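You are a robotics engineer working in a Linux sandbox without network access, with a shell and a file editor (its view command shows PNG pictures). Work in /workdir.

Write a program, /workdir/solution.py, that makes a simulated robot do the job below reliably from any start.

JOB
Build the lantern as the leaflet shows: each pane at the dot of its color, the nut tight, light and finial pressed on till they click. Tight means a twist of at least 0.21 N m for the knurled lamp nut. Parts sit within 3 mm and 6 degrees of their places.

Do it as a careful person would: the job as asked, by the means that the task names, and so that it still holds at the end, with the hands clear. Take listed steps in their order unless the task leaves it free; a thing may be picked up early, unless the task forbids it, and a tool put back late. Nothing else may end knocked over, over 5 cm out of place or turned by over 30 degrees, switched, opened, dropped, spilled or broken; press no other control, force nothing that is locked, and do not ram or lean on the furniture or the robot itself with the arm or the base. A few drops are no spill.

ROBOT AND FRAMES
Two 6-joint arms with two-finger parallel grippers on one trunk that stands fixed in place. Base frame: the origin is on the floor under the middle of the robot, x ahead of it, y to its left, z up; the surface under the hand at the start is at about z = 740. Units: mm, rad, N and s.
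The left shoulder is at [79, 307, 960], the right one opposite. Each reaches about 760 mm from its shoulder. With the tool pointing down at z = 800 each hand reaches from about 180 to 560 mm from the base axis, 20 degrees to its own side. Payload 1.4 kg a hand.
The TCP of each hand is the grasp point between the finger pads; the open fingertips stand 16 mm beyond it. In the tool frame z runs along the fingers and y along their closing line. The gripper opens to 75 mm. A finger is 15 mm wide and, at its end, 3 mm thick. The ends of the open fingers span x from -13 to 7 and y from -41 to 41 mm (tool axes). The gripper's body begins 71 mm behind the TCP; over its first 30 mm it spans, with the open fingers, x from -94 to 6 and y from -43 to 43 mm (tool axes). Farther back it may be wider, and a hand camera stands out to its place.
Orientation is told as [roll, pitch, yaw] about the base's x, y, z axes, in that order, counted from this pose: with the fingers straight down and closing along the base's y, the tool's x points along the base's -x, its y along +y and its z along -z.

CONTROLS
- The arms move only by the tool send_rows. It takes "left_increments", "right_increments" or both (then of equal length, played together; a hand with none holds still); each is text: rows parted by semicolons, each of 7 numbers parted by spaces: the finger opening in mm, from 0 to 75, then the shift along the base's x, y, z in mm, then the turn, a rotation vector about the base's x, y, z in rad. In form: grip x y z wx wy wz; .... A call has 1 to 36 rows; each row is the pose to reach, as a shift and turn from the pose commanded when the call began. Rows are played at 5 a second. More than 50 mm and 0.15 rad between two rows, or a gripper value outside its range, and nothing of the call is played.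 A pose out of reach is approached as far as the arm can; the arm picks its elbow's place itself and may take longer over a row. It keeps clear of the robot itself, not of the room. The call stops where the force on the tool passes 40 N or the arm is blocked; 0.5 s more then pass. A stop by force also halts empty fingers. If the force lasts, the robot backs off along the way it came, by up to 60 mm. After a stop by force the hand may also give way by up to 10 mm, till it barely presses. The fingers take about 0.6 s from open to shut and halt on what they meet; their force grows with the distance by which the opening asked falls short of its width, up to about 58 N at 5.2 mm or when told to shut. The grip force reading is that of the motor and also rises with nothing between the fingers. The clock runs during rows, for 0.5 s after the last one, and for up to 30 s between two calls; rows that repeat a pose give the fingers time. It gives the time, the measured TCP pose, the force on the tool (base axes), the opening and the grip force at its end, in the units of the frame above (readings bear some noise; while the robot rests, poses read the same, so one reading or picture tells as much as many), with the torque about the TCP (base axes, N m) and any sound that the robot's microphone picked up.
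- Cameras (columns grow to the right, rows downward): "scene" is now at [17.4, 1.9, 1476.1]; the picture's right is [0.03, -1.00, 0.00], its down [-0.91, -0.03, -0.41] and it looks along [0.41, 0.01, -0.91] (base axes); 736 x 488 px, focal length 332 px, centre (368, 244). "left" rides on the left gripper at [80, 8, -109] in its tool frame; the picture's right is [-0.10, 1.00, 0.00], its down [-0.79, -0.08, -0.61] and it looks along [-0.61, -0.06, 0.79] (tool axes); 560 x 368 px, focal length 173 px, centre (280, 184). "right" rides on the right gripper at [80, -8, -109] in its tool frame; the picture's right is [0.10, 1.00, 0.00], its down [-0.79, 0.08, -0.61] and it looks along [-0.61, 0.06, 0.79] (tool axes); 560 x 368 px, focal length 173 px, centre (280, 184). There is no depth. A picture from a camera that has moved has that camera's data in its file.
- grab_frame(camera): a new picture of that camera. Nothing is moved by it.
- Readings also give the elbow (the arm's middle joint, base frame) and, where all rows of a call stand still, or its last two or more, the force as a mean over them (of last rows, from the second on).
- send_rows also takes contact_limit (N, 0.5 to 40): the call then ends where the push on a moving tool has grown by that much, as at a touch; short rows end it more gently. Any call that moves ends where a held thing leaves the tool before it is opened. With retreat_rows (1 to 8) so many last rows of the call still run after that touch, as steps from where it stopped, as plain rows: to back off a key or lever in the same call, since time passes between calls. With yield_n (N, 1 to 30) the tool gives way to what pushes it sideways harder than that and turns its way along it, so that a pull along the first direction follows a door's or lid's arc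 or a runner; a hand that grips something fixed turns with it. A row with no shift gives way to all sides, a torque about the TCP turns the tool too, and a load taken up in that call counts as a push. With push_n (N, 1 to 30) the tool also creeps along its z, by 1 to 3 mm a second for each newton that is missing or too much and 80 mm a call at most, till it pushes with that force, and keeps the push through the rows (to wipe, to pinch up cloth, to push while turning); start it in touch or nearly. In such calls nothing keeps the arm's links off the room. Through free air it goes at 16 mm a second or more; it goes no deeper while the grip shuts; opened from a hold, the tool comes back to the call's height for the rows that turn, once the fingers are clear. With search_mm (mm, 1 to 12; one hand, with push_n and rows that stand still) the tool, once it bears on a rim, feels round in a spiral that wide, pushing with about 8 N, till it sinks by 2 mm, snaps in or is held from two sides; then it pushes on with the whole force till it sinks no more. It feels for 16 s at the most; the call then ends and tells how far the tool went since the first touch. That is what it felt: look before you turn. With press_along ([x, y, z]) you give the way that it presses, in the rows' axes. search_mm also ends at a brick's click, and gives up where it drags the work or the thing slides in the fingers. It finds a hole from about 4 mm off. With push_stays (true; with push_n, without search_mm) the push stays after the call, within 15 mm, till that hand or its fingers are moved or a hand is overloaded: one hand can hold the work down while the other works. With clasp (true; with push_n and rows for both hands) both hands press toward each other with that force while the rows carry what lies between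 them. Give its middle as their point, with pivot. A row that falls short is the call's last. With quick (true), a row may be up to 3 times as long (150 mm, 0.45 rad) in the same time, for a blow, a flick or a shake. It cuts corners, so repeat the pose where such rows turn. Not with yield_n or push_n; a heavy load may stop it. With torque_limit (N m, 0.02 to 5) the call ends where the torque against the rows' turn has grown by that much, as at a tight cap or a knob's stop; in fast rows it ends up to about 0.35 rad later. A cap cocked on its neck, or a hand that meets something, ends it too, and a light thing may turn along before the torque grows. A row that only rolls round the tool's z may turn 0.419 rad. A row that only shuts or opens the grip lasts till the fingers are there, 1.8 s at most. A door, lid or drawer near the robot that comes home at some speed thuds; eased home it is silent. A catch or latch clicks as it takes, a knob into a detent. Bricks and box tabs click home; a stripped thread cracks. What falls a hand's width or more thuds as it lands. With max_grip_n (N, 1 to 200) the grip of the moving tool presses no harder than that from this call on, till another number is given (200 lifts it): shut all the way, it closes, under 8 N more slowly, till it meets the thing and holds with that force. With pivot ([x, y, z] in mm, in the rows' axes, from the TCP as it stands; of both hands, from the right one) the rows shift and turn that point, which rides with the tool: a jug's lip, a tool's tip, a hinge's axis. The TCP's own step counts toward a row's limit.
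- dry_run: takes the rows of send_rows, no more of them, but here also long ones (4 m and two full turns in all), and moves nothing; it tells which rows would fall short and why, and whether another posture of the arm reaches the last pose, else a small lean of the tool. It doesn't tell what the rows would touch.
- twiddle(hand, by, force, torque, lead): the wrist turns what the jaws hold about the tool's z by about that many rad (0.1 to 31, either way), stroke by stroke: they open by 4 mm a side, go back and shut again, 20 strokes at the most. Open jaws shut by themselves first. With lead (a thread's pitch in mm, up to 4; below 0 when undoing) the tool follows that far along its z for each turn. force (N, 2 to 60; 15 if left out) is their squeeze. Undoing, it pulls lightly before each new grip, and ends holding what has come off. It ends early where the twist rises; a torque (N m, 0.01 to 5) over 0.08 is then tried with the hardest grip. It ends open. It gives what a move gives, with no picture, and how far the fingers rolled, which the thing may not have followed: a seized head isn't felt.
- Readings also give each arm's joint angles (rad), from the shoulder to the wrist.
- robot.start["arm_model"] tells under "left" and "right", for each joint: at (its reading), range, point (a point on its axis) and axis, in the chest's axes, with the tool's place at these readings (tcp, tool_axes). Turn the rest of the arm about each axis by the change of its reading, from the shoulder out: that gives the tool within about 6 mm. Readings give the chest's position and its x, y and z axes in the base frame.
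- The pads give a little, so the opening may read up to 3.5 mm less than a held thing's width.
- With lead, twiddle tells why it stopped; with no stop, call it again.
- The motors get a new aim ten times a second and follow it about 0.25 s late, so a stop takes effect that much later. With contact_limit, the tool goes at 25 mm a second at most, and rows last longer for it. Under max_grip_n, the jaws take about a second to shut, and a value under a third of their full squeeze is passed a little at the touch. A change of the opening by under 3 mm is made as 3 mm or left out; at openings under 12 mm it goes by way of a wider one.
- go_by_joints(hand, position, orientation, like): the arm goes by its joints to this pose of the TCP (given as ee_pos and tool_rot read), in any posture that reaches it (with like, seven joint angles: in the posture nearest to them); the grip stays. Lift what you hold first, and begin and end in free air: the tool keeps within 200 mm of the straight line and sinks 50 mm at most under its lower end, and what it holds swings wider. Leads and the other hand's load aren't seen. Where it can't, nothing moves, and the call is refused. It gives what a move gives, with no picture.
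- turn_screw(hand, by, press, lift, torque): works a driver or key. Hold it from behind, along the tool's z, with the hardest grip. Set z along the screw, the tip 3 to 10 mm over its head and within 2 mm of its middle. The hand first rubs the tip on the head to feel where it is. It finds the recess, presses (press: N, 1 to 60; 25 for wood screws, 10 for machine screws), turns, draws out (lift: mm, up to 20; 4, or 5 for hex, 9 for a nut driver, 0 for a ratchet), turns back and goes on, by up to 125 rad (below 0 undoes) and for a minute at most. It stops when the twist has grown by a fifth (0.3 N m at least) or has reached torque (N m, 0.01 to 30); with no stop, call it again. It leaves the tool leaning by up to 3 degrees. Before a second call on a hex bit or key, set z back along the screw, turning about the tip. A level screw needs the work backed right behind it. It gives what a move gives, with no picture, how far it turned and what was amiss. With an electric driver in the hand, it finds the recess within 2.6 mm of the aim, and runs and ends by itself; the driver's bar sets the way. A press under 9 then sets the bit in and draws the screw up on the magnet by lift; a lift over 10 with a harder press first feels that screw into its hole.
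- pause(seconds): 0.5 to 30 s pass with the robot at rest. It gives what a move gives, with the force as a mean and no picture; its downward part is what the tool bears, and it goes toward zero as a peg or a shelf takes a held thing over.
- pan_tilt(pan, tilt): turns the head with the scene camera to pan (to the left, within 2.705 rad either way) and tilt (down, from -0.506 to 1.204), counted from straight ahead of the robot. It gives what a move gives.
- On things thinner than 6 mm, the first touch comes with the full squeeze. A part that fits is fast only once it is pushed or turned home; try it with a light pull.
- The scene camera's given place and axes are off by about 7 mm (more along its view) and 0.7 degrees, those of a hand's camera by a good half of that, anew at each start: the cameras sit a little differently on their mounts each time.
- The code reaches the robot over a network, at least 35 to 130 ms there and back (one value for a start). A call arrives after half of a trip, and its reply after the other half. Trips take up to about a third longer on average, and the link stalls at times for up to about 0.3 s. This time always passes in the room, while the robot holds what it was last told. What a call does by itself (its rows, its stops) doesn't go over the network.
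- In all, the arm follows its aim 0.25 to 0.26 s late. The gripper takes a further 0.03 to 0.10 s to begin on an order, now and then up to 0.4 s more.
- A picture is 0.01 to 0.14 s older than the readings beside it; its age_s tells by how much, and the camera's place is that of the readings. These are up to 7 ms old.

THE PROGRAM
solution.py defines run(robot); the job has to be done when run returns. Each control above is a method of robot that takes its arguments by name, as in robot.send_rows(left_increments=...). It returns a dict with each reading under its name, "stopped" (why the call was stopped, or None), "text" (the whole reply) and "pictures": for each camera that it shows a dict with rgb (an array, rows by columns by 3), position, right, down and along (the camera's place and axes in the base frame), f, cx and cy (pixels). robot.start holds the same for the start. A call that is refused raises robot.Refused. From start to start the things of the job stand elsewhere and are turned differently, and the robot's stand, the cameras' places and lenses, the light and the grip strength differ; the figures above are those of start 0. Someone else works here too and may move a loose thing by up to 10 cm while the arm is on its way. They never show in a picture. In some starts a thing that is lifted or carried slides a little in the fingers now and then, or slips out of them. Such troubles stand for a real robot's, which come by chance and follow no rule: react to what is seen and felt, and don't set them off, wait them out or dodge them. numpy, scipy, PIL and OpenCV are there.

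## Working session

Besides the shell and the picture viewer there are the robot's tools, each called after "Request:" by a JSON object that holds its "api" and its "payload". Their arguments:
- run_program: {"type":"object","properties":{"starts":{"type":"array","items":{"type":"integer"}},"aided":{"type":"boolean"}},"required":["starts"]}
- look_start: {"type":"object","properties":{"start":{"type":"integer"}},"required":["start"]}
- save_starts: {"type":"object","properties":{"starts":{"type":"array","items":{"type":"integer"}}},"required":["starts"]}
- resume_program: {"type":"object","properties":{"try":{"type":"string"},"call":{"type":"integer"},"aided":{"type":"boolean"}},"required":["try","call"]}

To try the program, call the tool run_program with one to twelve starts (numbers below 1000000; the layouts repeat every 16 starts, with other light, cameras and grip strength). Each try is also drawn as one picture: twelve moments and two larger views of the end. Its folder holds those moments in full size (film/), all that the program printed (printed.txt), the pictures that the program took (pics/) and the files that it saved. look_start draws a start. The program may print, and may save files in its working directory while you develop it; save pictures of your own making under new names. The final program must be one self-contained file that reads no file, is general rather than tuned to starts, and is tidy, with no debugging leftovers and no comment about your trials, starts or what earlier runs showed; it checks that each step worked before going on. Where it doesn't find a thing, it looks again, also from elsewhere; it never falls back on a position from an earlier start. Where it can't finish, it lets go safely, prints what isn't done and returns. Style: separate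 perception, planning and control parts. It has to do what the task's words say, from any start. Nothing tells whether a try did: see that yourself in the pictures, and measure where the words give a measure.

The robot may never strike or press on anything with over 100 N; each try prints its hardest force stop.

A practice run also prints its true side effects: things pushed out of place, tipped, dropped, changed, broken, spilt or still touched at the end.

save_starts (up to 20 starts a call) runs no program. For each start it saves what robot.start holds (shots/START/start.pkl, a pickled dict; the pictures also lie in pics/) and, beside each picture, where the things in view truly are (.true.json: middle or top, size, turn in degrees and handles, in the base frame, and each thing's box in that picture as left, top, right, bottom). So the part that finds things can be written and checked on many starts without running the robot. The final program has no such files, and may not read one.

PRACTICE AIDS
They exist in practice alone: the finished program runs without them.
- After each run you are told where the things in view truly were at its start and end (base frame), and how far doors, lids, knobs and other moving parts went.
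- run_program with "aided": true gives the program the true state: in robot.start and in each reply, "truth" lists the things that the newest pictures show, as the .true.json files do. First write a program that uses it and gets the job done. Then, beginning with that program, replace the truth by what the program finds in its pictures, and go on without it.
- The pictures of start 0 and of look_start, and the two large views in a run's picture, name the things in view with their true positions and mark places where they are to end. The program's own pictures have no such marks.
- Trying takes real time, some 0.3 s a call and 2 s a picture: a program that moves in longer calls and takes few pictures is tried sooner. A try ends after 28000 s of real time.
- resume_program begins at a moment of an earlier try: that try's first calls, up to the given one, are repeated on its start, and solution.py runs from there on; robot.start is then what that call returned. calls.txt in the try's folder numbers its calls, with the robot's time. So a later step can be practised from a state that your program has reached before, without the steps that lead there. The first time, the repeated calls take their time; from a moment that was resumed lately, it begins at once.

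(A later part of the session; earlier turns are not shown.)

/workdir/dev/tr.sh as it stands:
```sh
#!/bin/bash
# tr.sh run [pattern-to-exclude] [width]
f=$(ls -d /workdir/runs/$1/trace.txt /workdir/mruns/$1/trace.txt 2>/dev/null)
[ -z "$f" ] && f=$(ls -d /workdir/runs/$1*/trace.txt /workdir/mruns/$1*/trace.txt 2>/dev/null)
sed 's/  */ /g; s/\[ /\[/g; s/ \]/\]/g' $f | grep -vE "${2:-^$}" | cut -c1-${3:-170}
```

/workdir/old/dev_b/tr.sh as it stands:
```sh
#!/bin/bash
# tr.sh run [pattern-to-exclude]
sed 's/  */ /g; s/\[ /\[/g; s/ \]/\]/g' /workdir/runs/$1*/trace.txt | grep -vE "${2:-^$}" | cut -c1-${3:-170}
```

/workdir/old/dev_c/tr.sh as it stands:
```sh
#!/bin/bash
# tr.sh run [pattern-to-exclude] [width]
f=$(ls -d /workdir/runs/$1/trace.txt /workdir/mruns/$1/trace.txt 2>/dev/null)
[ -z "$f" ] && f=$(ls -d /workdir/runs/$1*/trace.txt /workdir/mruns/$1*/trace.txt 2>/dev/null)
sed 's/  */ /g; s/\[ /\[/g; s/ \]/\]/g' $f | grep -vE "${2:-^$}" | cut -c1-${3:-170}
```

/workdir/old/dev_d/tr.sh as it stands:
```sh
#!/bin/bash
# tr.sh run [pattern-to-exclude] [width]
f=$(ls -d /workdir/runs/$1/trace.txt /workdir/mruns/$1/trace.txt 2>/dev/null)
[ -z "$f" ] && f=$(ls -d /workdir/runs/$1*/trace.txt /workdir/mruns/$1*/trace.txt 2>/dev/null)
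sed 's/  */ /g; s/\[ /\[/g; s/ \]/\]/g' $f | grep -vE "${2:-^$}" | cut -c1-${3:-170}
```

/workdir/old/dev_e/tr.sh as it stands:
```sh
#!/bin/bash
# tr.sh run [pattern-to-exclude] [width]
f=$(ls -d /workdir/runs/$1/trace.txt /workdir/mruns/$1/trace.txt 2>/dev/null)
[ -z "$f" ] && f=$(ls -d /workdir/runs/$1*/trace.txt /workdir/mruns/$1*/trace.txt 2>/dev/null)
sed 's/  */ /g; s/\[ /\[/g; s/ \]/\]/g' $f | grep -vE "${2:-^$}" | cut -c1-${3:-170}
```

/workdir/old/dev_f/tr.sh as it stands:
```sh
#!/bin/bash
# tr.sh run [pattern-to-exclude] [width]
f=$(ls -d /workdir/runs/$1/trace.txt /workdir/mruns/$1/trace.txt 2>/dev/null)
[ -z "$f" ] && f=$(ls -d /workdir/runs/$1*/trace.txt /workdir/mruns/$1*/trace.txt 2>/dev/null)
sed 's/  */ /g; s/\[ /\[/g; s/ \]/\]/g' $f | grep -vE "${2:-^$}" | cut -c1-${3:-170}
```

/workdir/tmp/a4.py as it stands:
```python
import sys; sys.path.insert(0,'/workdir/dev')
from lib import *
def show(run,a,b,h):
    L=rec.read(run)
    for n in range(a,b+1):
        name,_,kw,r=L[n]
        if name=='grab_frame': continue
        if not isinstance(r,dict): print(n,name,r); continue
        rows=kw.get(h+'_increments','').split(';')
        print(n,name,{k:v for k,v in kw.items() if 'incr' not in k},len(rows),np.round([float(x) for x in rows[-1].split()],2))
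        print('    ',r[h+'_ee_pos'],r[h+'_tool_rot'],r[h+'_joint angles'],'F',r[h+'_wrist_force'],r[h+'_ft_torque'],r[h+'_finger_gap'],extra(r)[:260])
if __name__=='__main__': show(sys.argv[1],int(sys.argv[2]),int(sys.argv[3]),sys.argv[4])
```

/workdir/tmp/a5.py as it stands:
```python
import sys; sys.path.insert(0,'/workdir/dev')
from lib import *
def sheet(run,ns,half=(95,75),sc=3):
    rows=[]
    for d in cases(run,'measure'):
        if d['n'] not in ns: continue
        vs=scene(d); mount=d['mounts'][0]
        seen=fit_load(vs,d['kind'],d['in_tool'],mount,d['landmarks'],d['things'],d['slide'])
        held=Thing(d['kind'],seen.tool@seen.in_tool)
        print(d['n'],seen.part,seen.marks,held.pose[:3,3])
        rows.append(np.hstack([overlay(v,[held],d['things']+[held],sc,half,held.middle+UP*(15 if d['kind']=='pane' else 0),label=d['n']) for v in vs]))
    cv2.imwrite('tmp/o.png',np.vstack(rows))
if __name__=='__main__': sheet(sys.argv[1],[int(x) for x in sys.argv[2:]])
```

```bash
cd /workdir; for s in 28 29 31 33 34 36 37 38; do dev/tr.sh 032_start$s 'XXXX' 170 | grep -B1 ' short ' | sed "s/^/$s /" | cut -c1-140; done; dev/tr.sh 032_start31 'settle' 170 | grep -A45 'MOVE carry pane' | head -75
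```

```text
28 [124] stopped: stopped in row 2 (right hand): the force on the tool changed by as much as was asked; the commanded pose now lies on the r
28 [124] short [6.18 -2.27 7.77] F [3.2 3.4 1.4] T [0.02 0.03 -0.01] gap 41.1/0 stopped in row 2 (right hand): the force on the tool changed
28 --
28 [550] stopped: stopped in row 2 (right hand): the force on the tool changed by as much as was asked; the commanded pose now lies on the r
28 [550] short [4.17 -0.45 7.85] F [5.6 -0.9 -0.2] T [0.01 0. 0.02] gap 45.9/0 stopped in row 2 (right hand): the force on the tool changed 
28 --
28 [556] stopped: stopped in row 5 (right hand): the force on the tool changed by as much as was asked; the commanded pose now lies on the r
28 [556] short [7.63 -6.23 8.19] F [2.3 -0.2 1.1] T [0.02 0.01 0.03] gap 45.9/0 stopped in row 5 (right hand): the force on the tool changed
28 --
28 [562] stopped: stopped in row 3 (right hand): the force on the tool changed by as much as was asked; the commanded pose now lies on the r
28 [562] short [8.24 -2.7 6.63] F [4.6 -0.8 1.4] T [0. 0.01 0.03] gap 45.9/0 stopped in row 3 (right hand): the force on the tool changed by
29 [314] stopped: stopped in row 2 (left hand): the force on the tool changed by as much as was asked; the commanded pose now lies on the ro
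29 [314] short [4.56 -0.78 7.47] F [-5.2 5.2 -1.5] T [0.01 -0.05 0.01] gap 25.9/0 stopped in row 2 (left hand): the force on the tool change
31 [105] stopped: stopped in row 1 (right hand): the force on the tool changed by as much as was asked; the commanded pose now lies on the r
31 [105] short [7.32 -1.13 6.7] F [-5.2 -8.9 -0.3] T [0.03 -0.03 0.] gap 40.8/0 stopped in row 1 (right hand): the force on the tool changed
31 --
31 [129] stopped: stopped in row 2 (right hand): the force on the tool changed by as much as was asked; the commanded pose now lies on the r
31 [129] short [7.8 -3.36 5.62] F [-6.3 -4.7 -0.2] T [0.02 -0.04 0.] gap 41.2/0 stopped in row 2 (right hand): the force on the tool changed
33 [399] stopped: stopped in row 3 (right hand): the force on the tool changed by as much as was asked; the commanded pose now lies on the r
33 [399] short [2.45 -3.53 7.99] F [8.8 -0.4 -1.3] T [0.02 0.02 -0.02] gap 62.4/0 stopped in row 3 (right hand): the force on the tool chang
33 --
33 [405] stopped: stopped in row 3 (right hand): the force on the tool changed by as much as was asked; the commanded pose now lies on the r
33 [405] short [6.01 -4.45 7.56] F [6.5 -0.3 -0.1] T [-0.04 0.07 0.02] gap 62.4/0 stopped in row 3 (right hand): the force on the tool chang
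33 --
33 [604] stopped: stopped in row 3 (left hand): the force on the tool changed by as much as was asked; the commanded pose now lies on the ro
33 [604] short [2.41 -2.89 6.23] F [4.1 -2.5 1.6] T [0.02 -0.01 0.02] gap 40.3/0 stopped in row 3 (left hand): the force on the tool changed
33 --
33 [610] stopped: stopped in row 2 (left hand): the force on the tool changed by as much as was asked; the commanded pose now lies on the ro
33 [610] short [4.72 -3.55 6.75] F [0.8 -0.7 -2.] T [-0.01 -0.04 0.01] gap 40.3/0 stopped in row 2 (left hand): the force on the tool change
34 [83] stopped: stopped in row 3 (left hand): the force on the tool changed by as much as was asked; the commanded pose now lies on the row
34 [83] short [2.96 -1.95 7.19] F [2.2 -2.2 -3.] T [0.02 0.03 0.02] gap 59.7/0 stopped in row 3 (left hand): the force on the tool changed b
34 --
34 [611] stopped: stopped in row 3 (left hand): the force on the tool changed by as much as was asked; the commanded pose now lies on the ro
34 [611] short [1.83 -3.03 8.07] F [6.6 -4.1 -0.8] T [0.03 0. 0.03] gap 60.9/0 stopped in row 3 (left hand): the force on the tool changed b
34 --
34 [617] stopped: stopped in row 1 (right hand): the force on the tool changed by as much as was asked; the commanded pose now lies on the r
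34 [617] short [3.42 -0.53 6.27] F [5.3 2.9 1.] T [-0.03 0.03 -0.03] gap 62.1/0 stopped in row 1 (right hand): the force on the tool changed
36 [279] stopped: stopped in row 2 (left hand): the force on the tool changed by as much as was asked; the commanded pose now lies on the ro
36 [279] short [8.53 -2.45 8.82] F [2.3 -2.3 0.9] T [0.02 -0.01 0.] gap 26.1/0 stopped in row 2 (left hand): the force on the tool changed b
36 --
36 [308] stopped: stopped in row 3 (left hand): the force on the tool changed by as much as was asked; the commanded pose now lies on the ro
36 [308] short [10.08 -4.41 4.62] F [2.7 -2.9 0.9] T [0.01 0.02 0.02] gap 26.1/0 stopped in row 3 (left hand): the force on the tool changed
37 [182] stopped: stopped in row 2 (left hand): the force on the tool changed by as much as was asked; the commanded pose now lies on the ro
37 [182] short [3.64 -1.63 7.57] F [0.4 -0.5 -0.2] T [-0.01 0.01 -0.05] gap 41.0/0 stopped in row 2 (left hand): the force on the tool chang
37 --
37 [545] stopped: stopped in row 2 (right hand): the force on the tool changed by as much as was asked; the commanded pose now lies on the r
37 [545] short [-7.82 0.73 10.88] F [-2.5 -3.5 4.] T [0.04 0.02 0.06] gap 41.0/0 stopped in row 2 (right hand): the force on the tool change
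38 [107] stopped: stopped in row 2 (right hand): the force on the tool changed by as much as was asked; the commanded pose now lies on the r
38 [107] short [6.58 -2.71 5.74] F [5.5 5.8 0.2] T [0. 0.01 0.02] gap 42.0/0 stopped in row 2 (right hand): the force on the tool changed by
[253] MOVE carry pane right 2.39 tilt 50.0 from [494.9 -376.11 746.] to [439.46 7.35 764.] clock 426.6
[253] go [('right', 2, 20)]
[255] aim pane 0.65 [600] [-6.96 0.25 -1.22 -0. 0. 0.]
[255] own 0.62 [86] [0.04 0.09 -0.1 -0. -0. 0.01]
[257] aim pane 0.58 [712] [0.15 -0.23 0.48 -0. 0. -0.]
[257] own 0.65 [113] [0.15 -0.18 0.52 0. -0. -0.01]
[259] shut [1.81 -0.52 0.94] F [0.3 0.7 3.8] T [0.05 0.18 -0.07] gap 3.0/58 
[260] go [('left', 2, 15), ('right', 2, 29)]
[263] fit [0.75 0.62 0.66 0.55] [112 120 486 754] sd [0.23 0.15 0.36]
[263] measure 0.69 0.55 slid [1.06 0.36 0.01] dG [-0.11 0.48 0.94 -0.02 0.01 -0.01] drift [-0.47 1.47 -1.25]
[263] align 96 [-4.94 0.8 8.66] [-0.03 1.73 1.13]
[267] fit [0.69 0.6 0.64 0.57] [112 121 533 733] sd [0.22 0.15 0.36]
[267] measure 0.65 0.57 slid [0.23 -0.09 0.] dG [-0.28 0.05 -0.05 -0. -0.01 -0.] drift [-0.26 1.47 -1.79]
[267] align 96 [0.47 -0.35 -0.22] [-0.13 -0.6 0.09]
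[268] stopped: stopped in row 8 (right hand): the force on the tool changed by as much as was asked; the commanded pose now lies on the row's line, as far along as the to
[268] sank [9.87 -0.99 97.11] F [-5.5 -9.3 -2.1] T [0. -0.11 0.02] gap 3.0/58 stopped in row 8 (right hand): the force on the tool changed by as much as was asked; the co
[269] felt [5.65 -0.65 91.76] F [-1. 0.4 6.9] T [-0.03 -0.07 0.07] gap 3.0/58 the right tool went since the first touch: [-6.9, -1.2, -1.0]
[270] stopped: stopped in row 8 (right hand): the force on the tool changed by as much as was asked; the commanded pose now lies on the row's line, as far along as the to
[272] fit [0.67 0.59 0.6 0.46] [111 121 471 658] sd [0.23 0.14 0.36]
[272] measure 0.64 0.46 slid [-0.18 -0.26 -0.] dG [0.13 0.08 -0.19 -0. 0. 0.] drift [-0.05 1.41 -0.59]
[272] at [21.23 -2.35 94.55]
[272] blocked 1 Gate(height=96.0, tolerance=0.7)
[272] align 96 [21.23 -2.35 -4.95] [-0.76 -10.24 -0.84]
[280] fit [0.74 0.62 0.62 0.49] [113 120 535 732] sd [0.27 0.14 0.37]
[280] measure 0.69 0.49 slid [0.24 -0.22 0.] dG [-0.21 -0.09 -0.42 0. 0.01 -0.] drift [-0.3 1.38 1.16]
[280] align 96 [1.55 0.09 4.14] [0.32 0.05 -0.04]
[286] fit [0.74 0.55 0.65 0.56] [107 117 554 723] sd [0.25 0.13 0.36]
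[286] measure 0.65 0.56 slid [-0.49 0.12 -0.] dG [4.61 0.11 -8.03 -0. 0.1 0.] drift [0.42 0.65 2.05]
[286] align 96 [-6.11 3.83 1.67] [2.7 4.64 0.01]
[290] fit [0.76 0.53 0.66 0.56] [80 114 490 724] sd [0.28 0.22 0.37]
[290] measure 0.63 0.56 slid [-0.47 0.11 0.] dG [2.73 -0.11 -6.13 0. 0.07 -0.] drift [0.28 0.52 2.29]
[290] align 96 [-5.51 3.29 1.88] [2.12 3.68 -0.08]
[295] fit [0.76 0.54 0.67 0.56] [104 113 439 719] sd [0.28 0.13 0.37]
[295] measure 0.65 0.56 slid [-0.46 0.4 0.] dG [2.45 0.06 -6.71 0. 0.08 0.] drift [0.15 -0.09 2.49]
[296] stopped: stopped in row 14 (right hand): the force on the tool changed by as much as was asked; the commanded pose now lies on the row's line, as far along as the t
[296] sank [12.95 -8.03 69.31] F [0.9 -2.4 -0.1] T [0. -0.06 -0.05] gap 3.0/58 stopped in row 14 (right hand): the force on the tool changed by as much as was asked; the 
[297] felt [20.42 -14.29 22.9] F [2.7 -2. 4.7] T [-0.06 0. -0.05] gap 3.0/58 the right tool went since the first touch: [3.3, -4.9, -44.4]
[298] stopped: stopped in row 8 (right hand): the force on the tool changed by as much as was asked; the commanded pose now lies on the row's line, as far along as the to
[300] fit [0. 0.25 0.49 0.37] [0 97 389 586] sd [0.67 0.49 0.6]
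[300] measure 0.25 0.37 slid [0.41 1.48 0.02] dG [2.85 -0.18 -9.81 0. 0.1 -0.] drift [-0.76 0.33 -1.11]
[300] fit [0.01 0.23 0.49 0.38] [2 31 398 591] sd [1.17 0.49 0.77]
[300] measure 0.21 0.38 slid [-0.19 0.05 0.] dG [13.84 0.12 -30.82 0. 0.22 0.] drift [-0.99 -1.66 -1.18]
[300] TROUBLE the pane has shifted in the hand
[300] checkpoint
[301] go [('right', 3, 30), ('left', 2, 23)]
[304] fit [0.48 0.18 0.66 0.44] [110 94 449 554] sd [0.53 0.18 0.73]
--
[316] MOVE carry pane right 2.47 tilt 50.0 from [489.57 -374.27 761.85] to [439.29 7.84 764.] clock 550.6
[316] go [('left', 2, 25), ('right', 1, 14)]
[318] aim pane 0.55 [600] [-2.26 -1.9 -1.23 -0. 0. 0.]
[318] own 0.33 [89] [-0.01 -0.53 0.03 -0.01 0. 0.]
[320] aim pane 0.57 [694] [0.19 -0.3 0.38 -0. 0. 0.]
[320] own 0.57 [130] [-0.08 -0.15 -0.04 0. 0. 0.01]
[322] shut [-1.24 1.35 -1.24] F [-0.9 0.6 2.5] T [0.05 0.06 0.01] gap 0.0/44 
[322] TROUBLE the pane is not where it was
[322] checkpoint
[324] go [('right', 2, 10)]
[326] in place? 0.14 [-0.07 0.3 2.2]
[326] search pane [0.15, 0.11, 0.09, 0.08] [613.11 -368.92 742.]
[326] go [('right', 1, 11)]
[328] in place? 0.34 [-0.22 0. 18.]
[328] search pane [0.25, 0.2, 0.13, 0.1] [588.87 -328.58 742.]
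[328] go [('right', 1, 14)]
[331] in place? 0.08 [-0.05 -0.09 -0.91]
[331] search pane [0.45, 0.34, 0.11, 0.1] [291.56 563.06 742.]
[331] checkpoint
[331] TROUBLE no hand can bring a pane to its place
[331] checkpoint
[332] checkpoint
[332] TROUBLE no hand can bring a pane to its place
[332] checkpoint
[332] Traceback (most recent call last):
 File "solution.py", line 2684, in run
 try: job.build()
 ~~~~~~~~~^^
```

View /workdir/runs/032_start31/film.png

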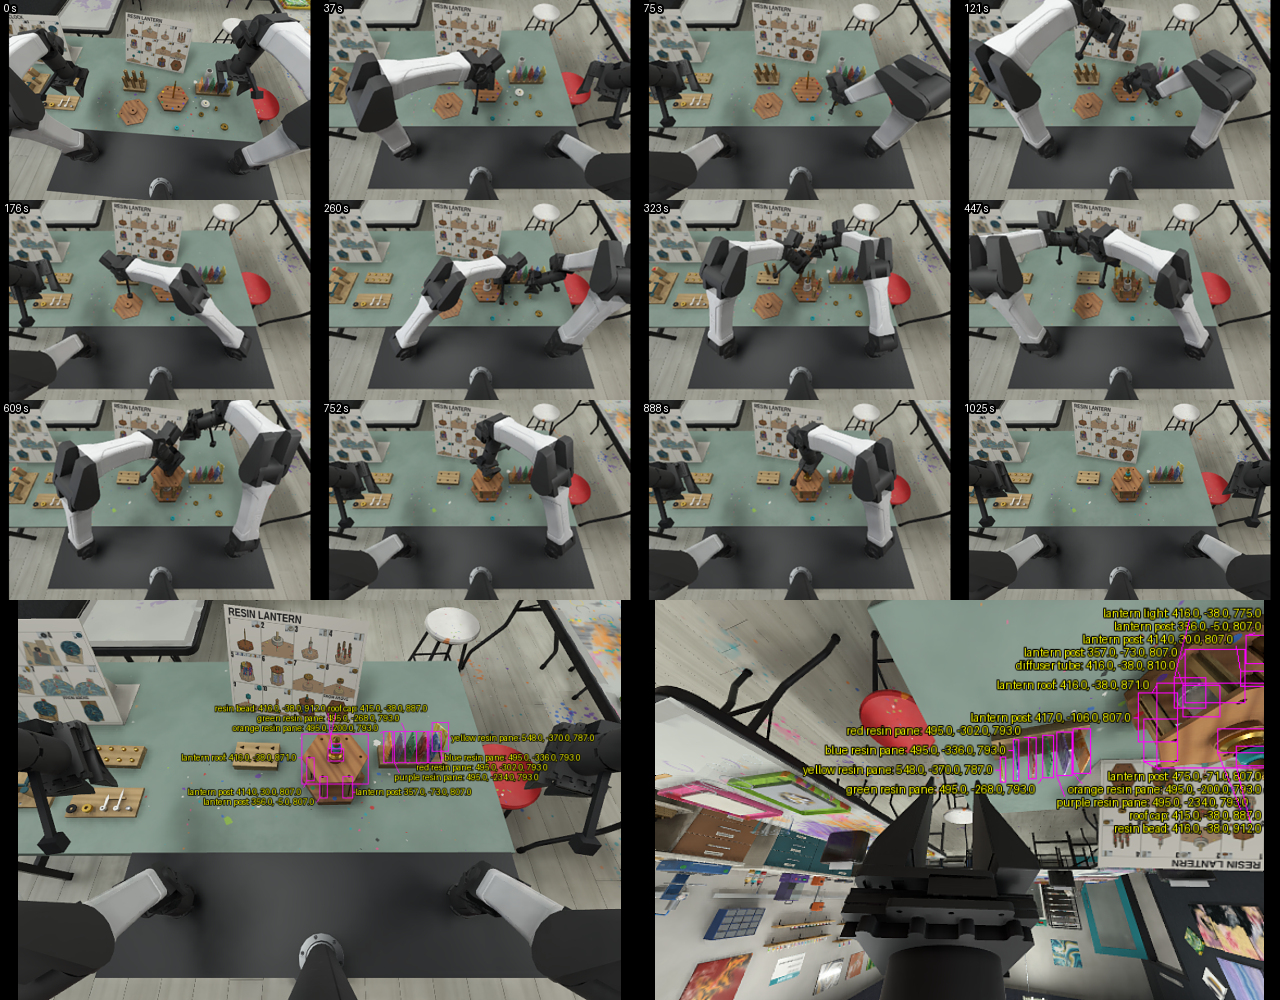

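```bash
cd /workdir; dev/tr.sh 032_start31 'fit' 150 | awk -F'[][]' '$2>=260 && $2<=316' | cut -c1-140; python tmp/a4.py 032_start31 264 270 right | cut -c1-230; python tmp/a5.py 032_start31 267 272 286
```

```text
[260] go [('left', 2, 15), ('right', 2, 29)]
[263] measure 0.69 0.55 slid [1.06 0.36 0.01] dG [-0.11 0.48 0.94 -0.02 0.01 -0.01] drift [-0.47 1.47 -1.25]
[263] align 96 [-4.94 0.8 8.66] [-0.03 1.73 1.13]
[264] settle [-0.65 0.31 -0.48]
[265] settle [0.3 -0.37 0.07]
[267] measure 0.65 0.57 slid [0.23 -0.09 0.] dG [-0.28 0.05 -0.05 -0. -0.01 -0.] drift [-0.26 1.47 -1.79]
[267] align 96 [0.47 -0.35 -0.22] [-0.13 -0.6 0.09]
[268] stopped: stopped in row 8 (right hand): the force on the tool changed by as much as was asked; the commanded pose now lies on the row'
[268] sank [9.87 -0.99 97.11] F [-5.5 -9.3 -2.1] T [0. -0.11 0.02] gap 3.0/58 stopped in row 8 (right hand): the force on the tool changed b
[269] felt [5.65 -0.65 91.76] F [-1. 0.4 6.9] T [-0.03 -0.07 0.07] gap 3.0/58 the right tool went since the first touch: [-6.9, -1.2, -1.0]
[270] stopped: stopped in row 8 (right hand): the force on the tool changed by as much as was asked; the commanded pose now lies on the row'
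[272] measure 0.64 0.46 slid [-0.18 -0.26 -0.] dG [0.13 0.08 -0.19 -0. 0. 0.] drift [-0.05 1.41 -0.59]
[272] at [21.23 -2.35 94.55]
[272] blocked 1 Gate(height=96.0, tolerance=0.7)
[272] align 96 [21.23 -2.35 -4.95] [-0.76 -10.24 -0.84]
[273] settle [-2.82 2.03 -3.37]
[274] settle [-0.51 -1.79 3.78]
[275] settle [1.01 -0.12 3.06]
[276] settle [3.56 -0.44 2.97]
[277] settle [1.21 0.69 2.41]
[278] settle [1.94 -0.1 1.92]
[280] measure 0.69 0.49 slid [0.24 -0.22 0.] dG [-0.21 -0.09 -0.42 0. 0.01 -0.] drift [-0.3 1.38 1.16]
[280] align 96 [1.55 0.09 4.14] [0.32 0.05 -0.04]
[281] settle [5.06 -0.47 3.59]
[282] settle [3.64 -1.16 2.67]
[283] settle [2.73 -1.2 1.56]
[284] settle [0.13 -0.11 -0.73]
[286] measure 0.65 0.56 slid [-0.49 0.12 -0.] dG [4.61 0.11 -8.03 -0. 0.1 0.] drift [0.42 0.65 2.05]
[286] align 96 [-6.11 3.83 1.67] [2.7 4.64 0.01]
[287] settle [0.61 -0.91 1.03]
[288] settle [-0.23 0.06 0.47]
[290] measure 0.63 0.56 slid [-0.47 0.11 0.] dG [2.73 -0.11 -6.13 0. 0.07 -0.] drift [0.28 0.52 2.29]
[290] align 96 [-5.51 3.29 1.88] [2.12 3.68 -0.08]
[291] settle [1.08 -1.07 0.71]
[292] settle [1.04 -0.68 0.61]
[293] settle [0.62 -0.23 0.18]
[295] measure 0.65 0.56 slid [-0.46 0.4 0.] dG [2.45 0.06 -6.71 0. 0.08 0.] drift [0.15 -0.09 2.49]
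[296] stopped: stopped in row 14 (right hand): the force on the tool changed by as much as was asked; the commanded pose now lies on the row
[296] sank [12.95 -8.03 69.31] F [0.9 -2.4 -0.1] T [0. -0.06 -0.05] gap 3.0/58 stopped in row 14 (right hand): the force on the tool changed
[297] felt [20.42 -14.29 22.9] F [2.7 -2. 4.7] T [-0.06 0. -0.05] gap 3.0/58 the right tool went since the first touch: [3.3, -4.9, -44.4]
[298] stopped: stopped in row 8 (right hand): the force on the tool changed by as much as was asked; the commanded pose now lies on the row'
[300] measure 0.25 0.37 slid [0.41 1.48 0.02] dG [2.85 -0.18 -9.81 0. 0.1 -0.] drift [-0.76 0.33 -1.11]
[300] measure 0.21 0.38 slid [-0.19 0.05 0.] dG [13.84 0.12 -30.82 0. 0.22 0.] drift [-0.99 -1.66 -1.18]
[300] TROUBLE the pane has shifted in the hand
[300] checkpoint
[301] go [('right', 3, 30), ('left', 2, 23)]
[304] measure 0.35 0.44 slid [1.41 1.69 -0.] dG [4.82 -0.55 -3.8 0.01 -0.03 -0.01] drift [0.89 0.94 0.47]
[304] align 18 [-9.74 3.87 9.64] [0.71 -1.15 0.25]
[305] settle [-0.31 -0.97 0.9]
[306] settle [0.3 -0.33 0.02]
[308] measure 0.31 0.44 slid [0.27 0.2 0.] dG [0.92 0.51 1.74 -0.01 -0.01 0.] drift [1.1 0.95 0.67]
[308] align 18 [1.31 -0.24 -1.4] [0.18 -0.47 0.23]
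[309] settle [0.31 0.38 0.06]
[311] measure 0.34 0.44 slid [-0.08 0.19 0.] dG [0.9 -0.07 1.13 -0. -0.01 -0.] drift [1.16 0.74 0.65]
[311] align 18 [0.97 -0.03 -1.28] [-0.17 -0.26 0.12]
[312] sank [2.2 -0.22 -1.69] F [0.6 1.1 4.4] T [0.06 0.16 -0.06] gap 3.0/58 
[312] at [2.2 -0.22 -1.69]
[316] seat pane 2 0.38 [-3.000e-02 -2.300e-01 1.585e+01 0.000e+00 1.000e-02 -4.000e-02]
[316] checkpoint
[316] MOVE carry pane right 2.47 tilt 50.0 from [489.57 -374.27 761.85] to [439.29 7.84 764.] clock 550.6
[316] go [('left', 2, 25), ('right', 1, 14)]
264 send_rows {} 8 [ 0.    2.1  -0.85 -8.51  0.   -0.03 -0.02]
     [443.9, 15.6, 958.5] [0.037, -0.894, -0.566] [0.892, 0.766, 0.0, 0.969, 1.211, 2.449, 1.349] F [4.1, 7.3, 1.3] [-0.01, 0.14, 0.0] 3.0 
265 send_rows {} 8 [ 0.    0.3  -0.35  0.49 -0.   -0.   -0.  ]
     [444.1, 14.6, 959.1] [0.049, -0.899, -0.578] [0.892, 0.756, 0.0, 0.988, 1.196, 2.454, 1.349] F [5.3, 10.0, 1.4] [0.01, 0.13, -0.02] 3.0 
268 send_rows {'contact_limit': 10} 25 [   0.     -0.07    0.89 -101.43   -0.      0.      0.  ]
     [449.7, 14.3, 957.1] [0.082, -0.935, -0.611] [0.892, 0.749, 0.0, 1.025, 1.143, 2.489, 1.351] F [-5.5, -9.3, -2.1] [0.0, -0.11, 0.02] 3.0 stopped in row 8 (right hand): the force on the tool changed by as much as was asked; th
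269 send_rows {'search_mm': 4, 'push_n': 5, 'press_along': [0.0007, 0.0106, -0.9999]} 3 [ 0.  0.  0.  0. -0. -0. -0.]
     [441.9, 14.4, 951.7] [0.127, -0.963, -0.646] [0.913, 0.7, 0.0, 1.141, 1.063, 2.52, 1.37] F [0.3, -0.9, 7.4] [-0.03, -0.07, 0.07] 3.0 the right tool went since the first touch: [-6.9, -1.2, -1.0]
270 send_rows {'contact_limit': 10} 23 [  0.    -0.13   0.76 -93.98  -0.     0.     0.  ]
     [449.2, 13.5, 952.7] [0.208, -1.035, -0.731] [0.92, 0.695, 0.0, 1.187, 0.99, 2.597, 1.379] F [-2.7, -4.7, 0.3] [0.01, -0.11, -0.04] 3.0 stopped in row 8 (right hand): the force on the tool changed by as much as was asked; the
267 0.6513881360070181 0.5667101403941279 [439.684   7.643 863.478]
272 0.6391319761884974 0.46491328021581885 [460.161   5.253 859.015]
286 0.6525408370904461 0.5581241323928202 [432.884  11.047 865.278]
```

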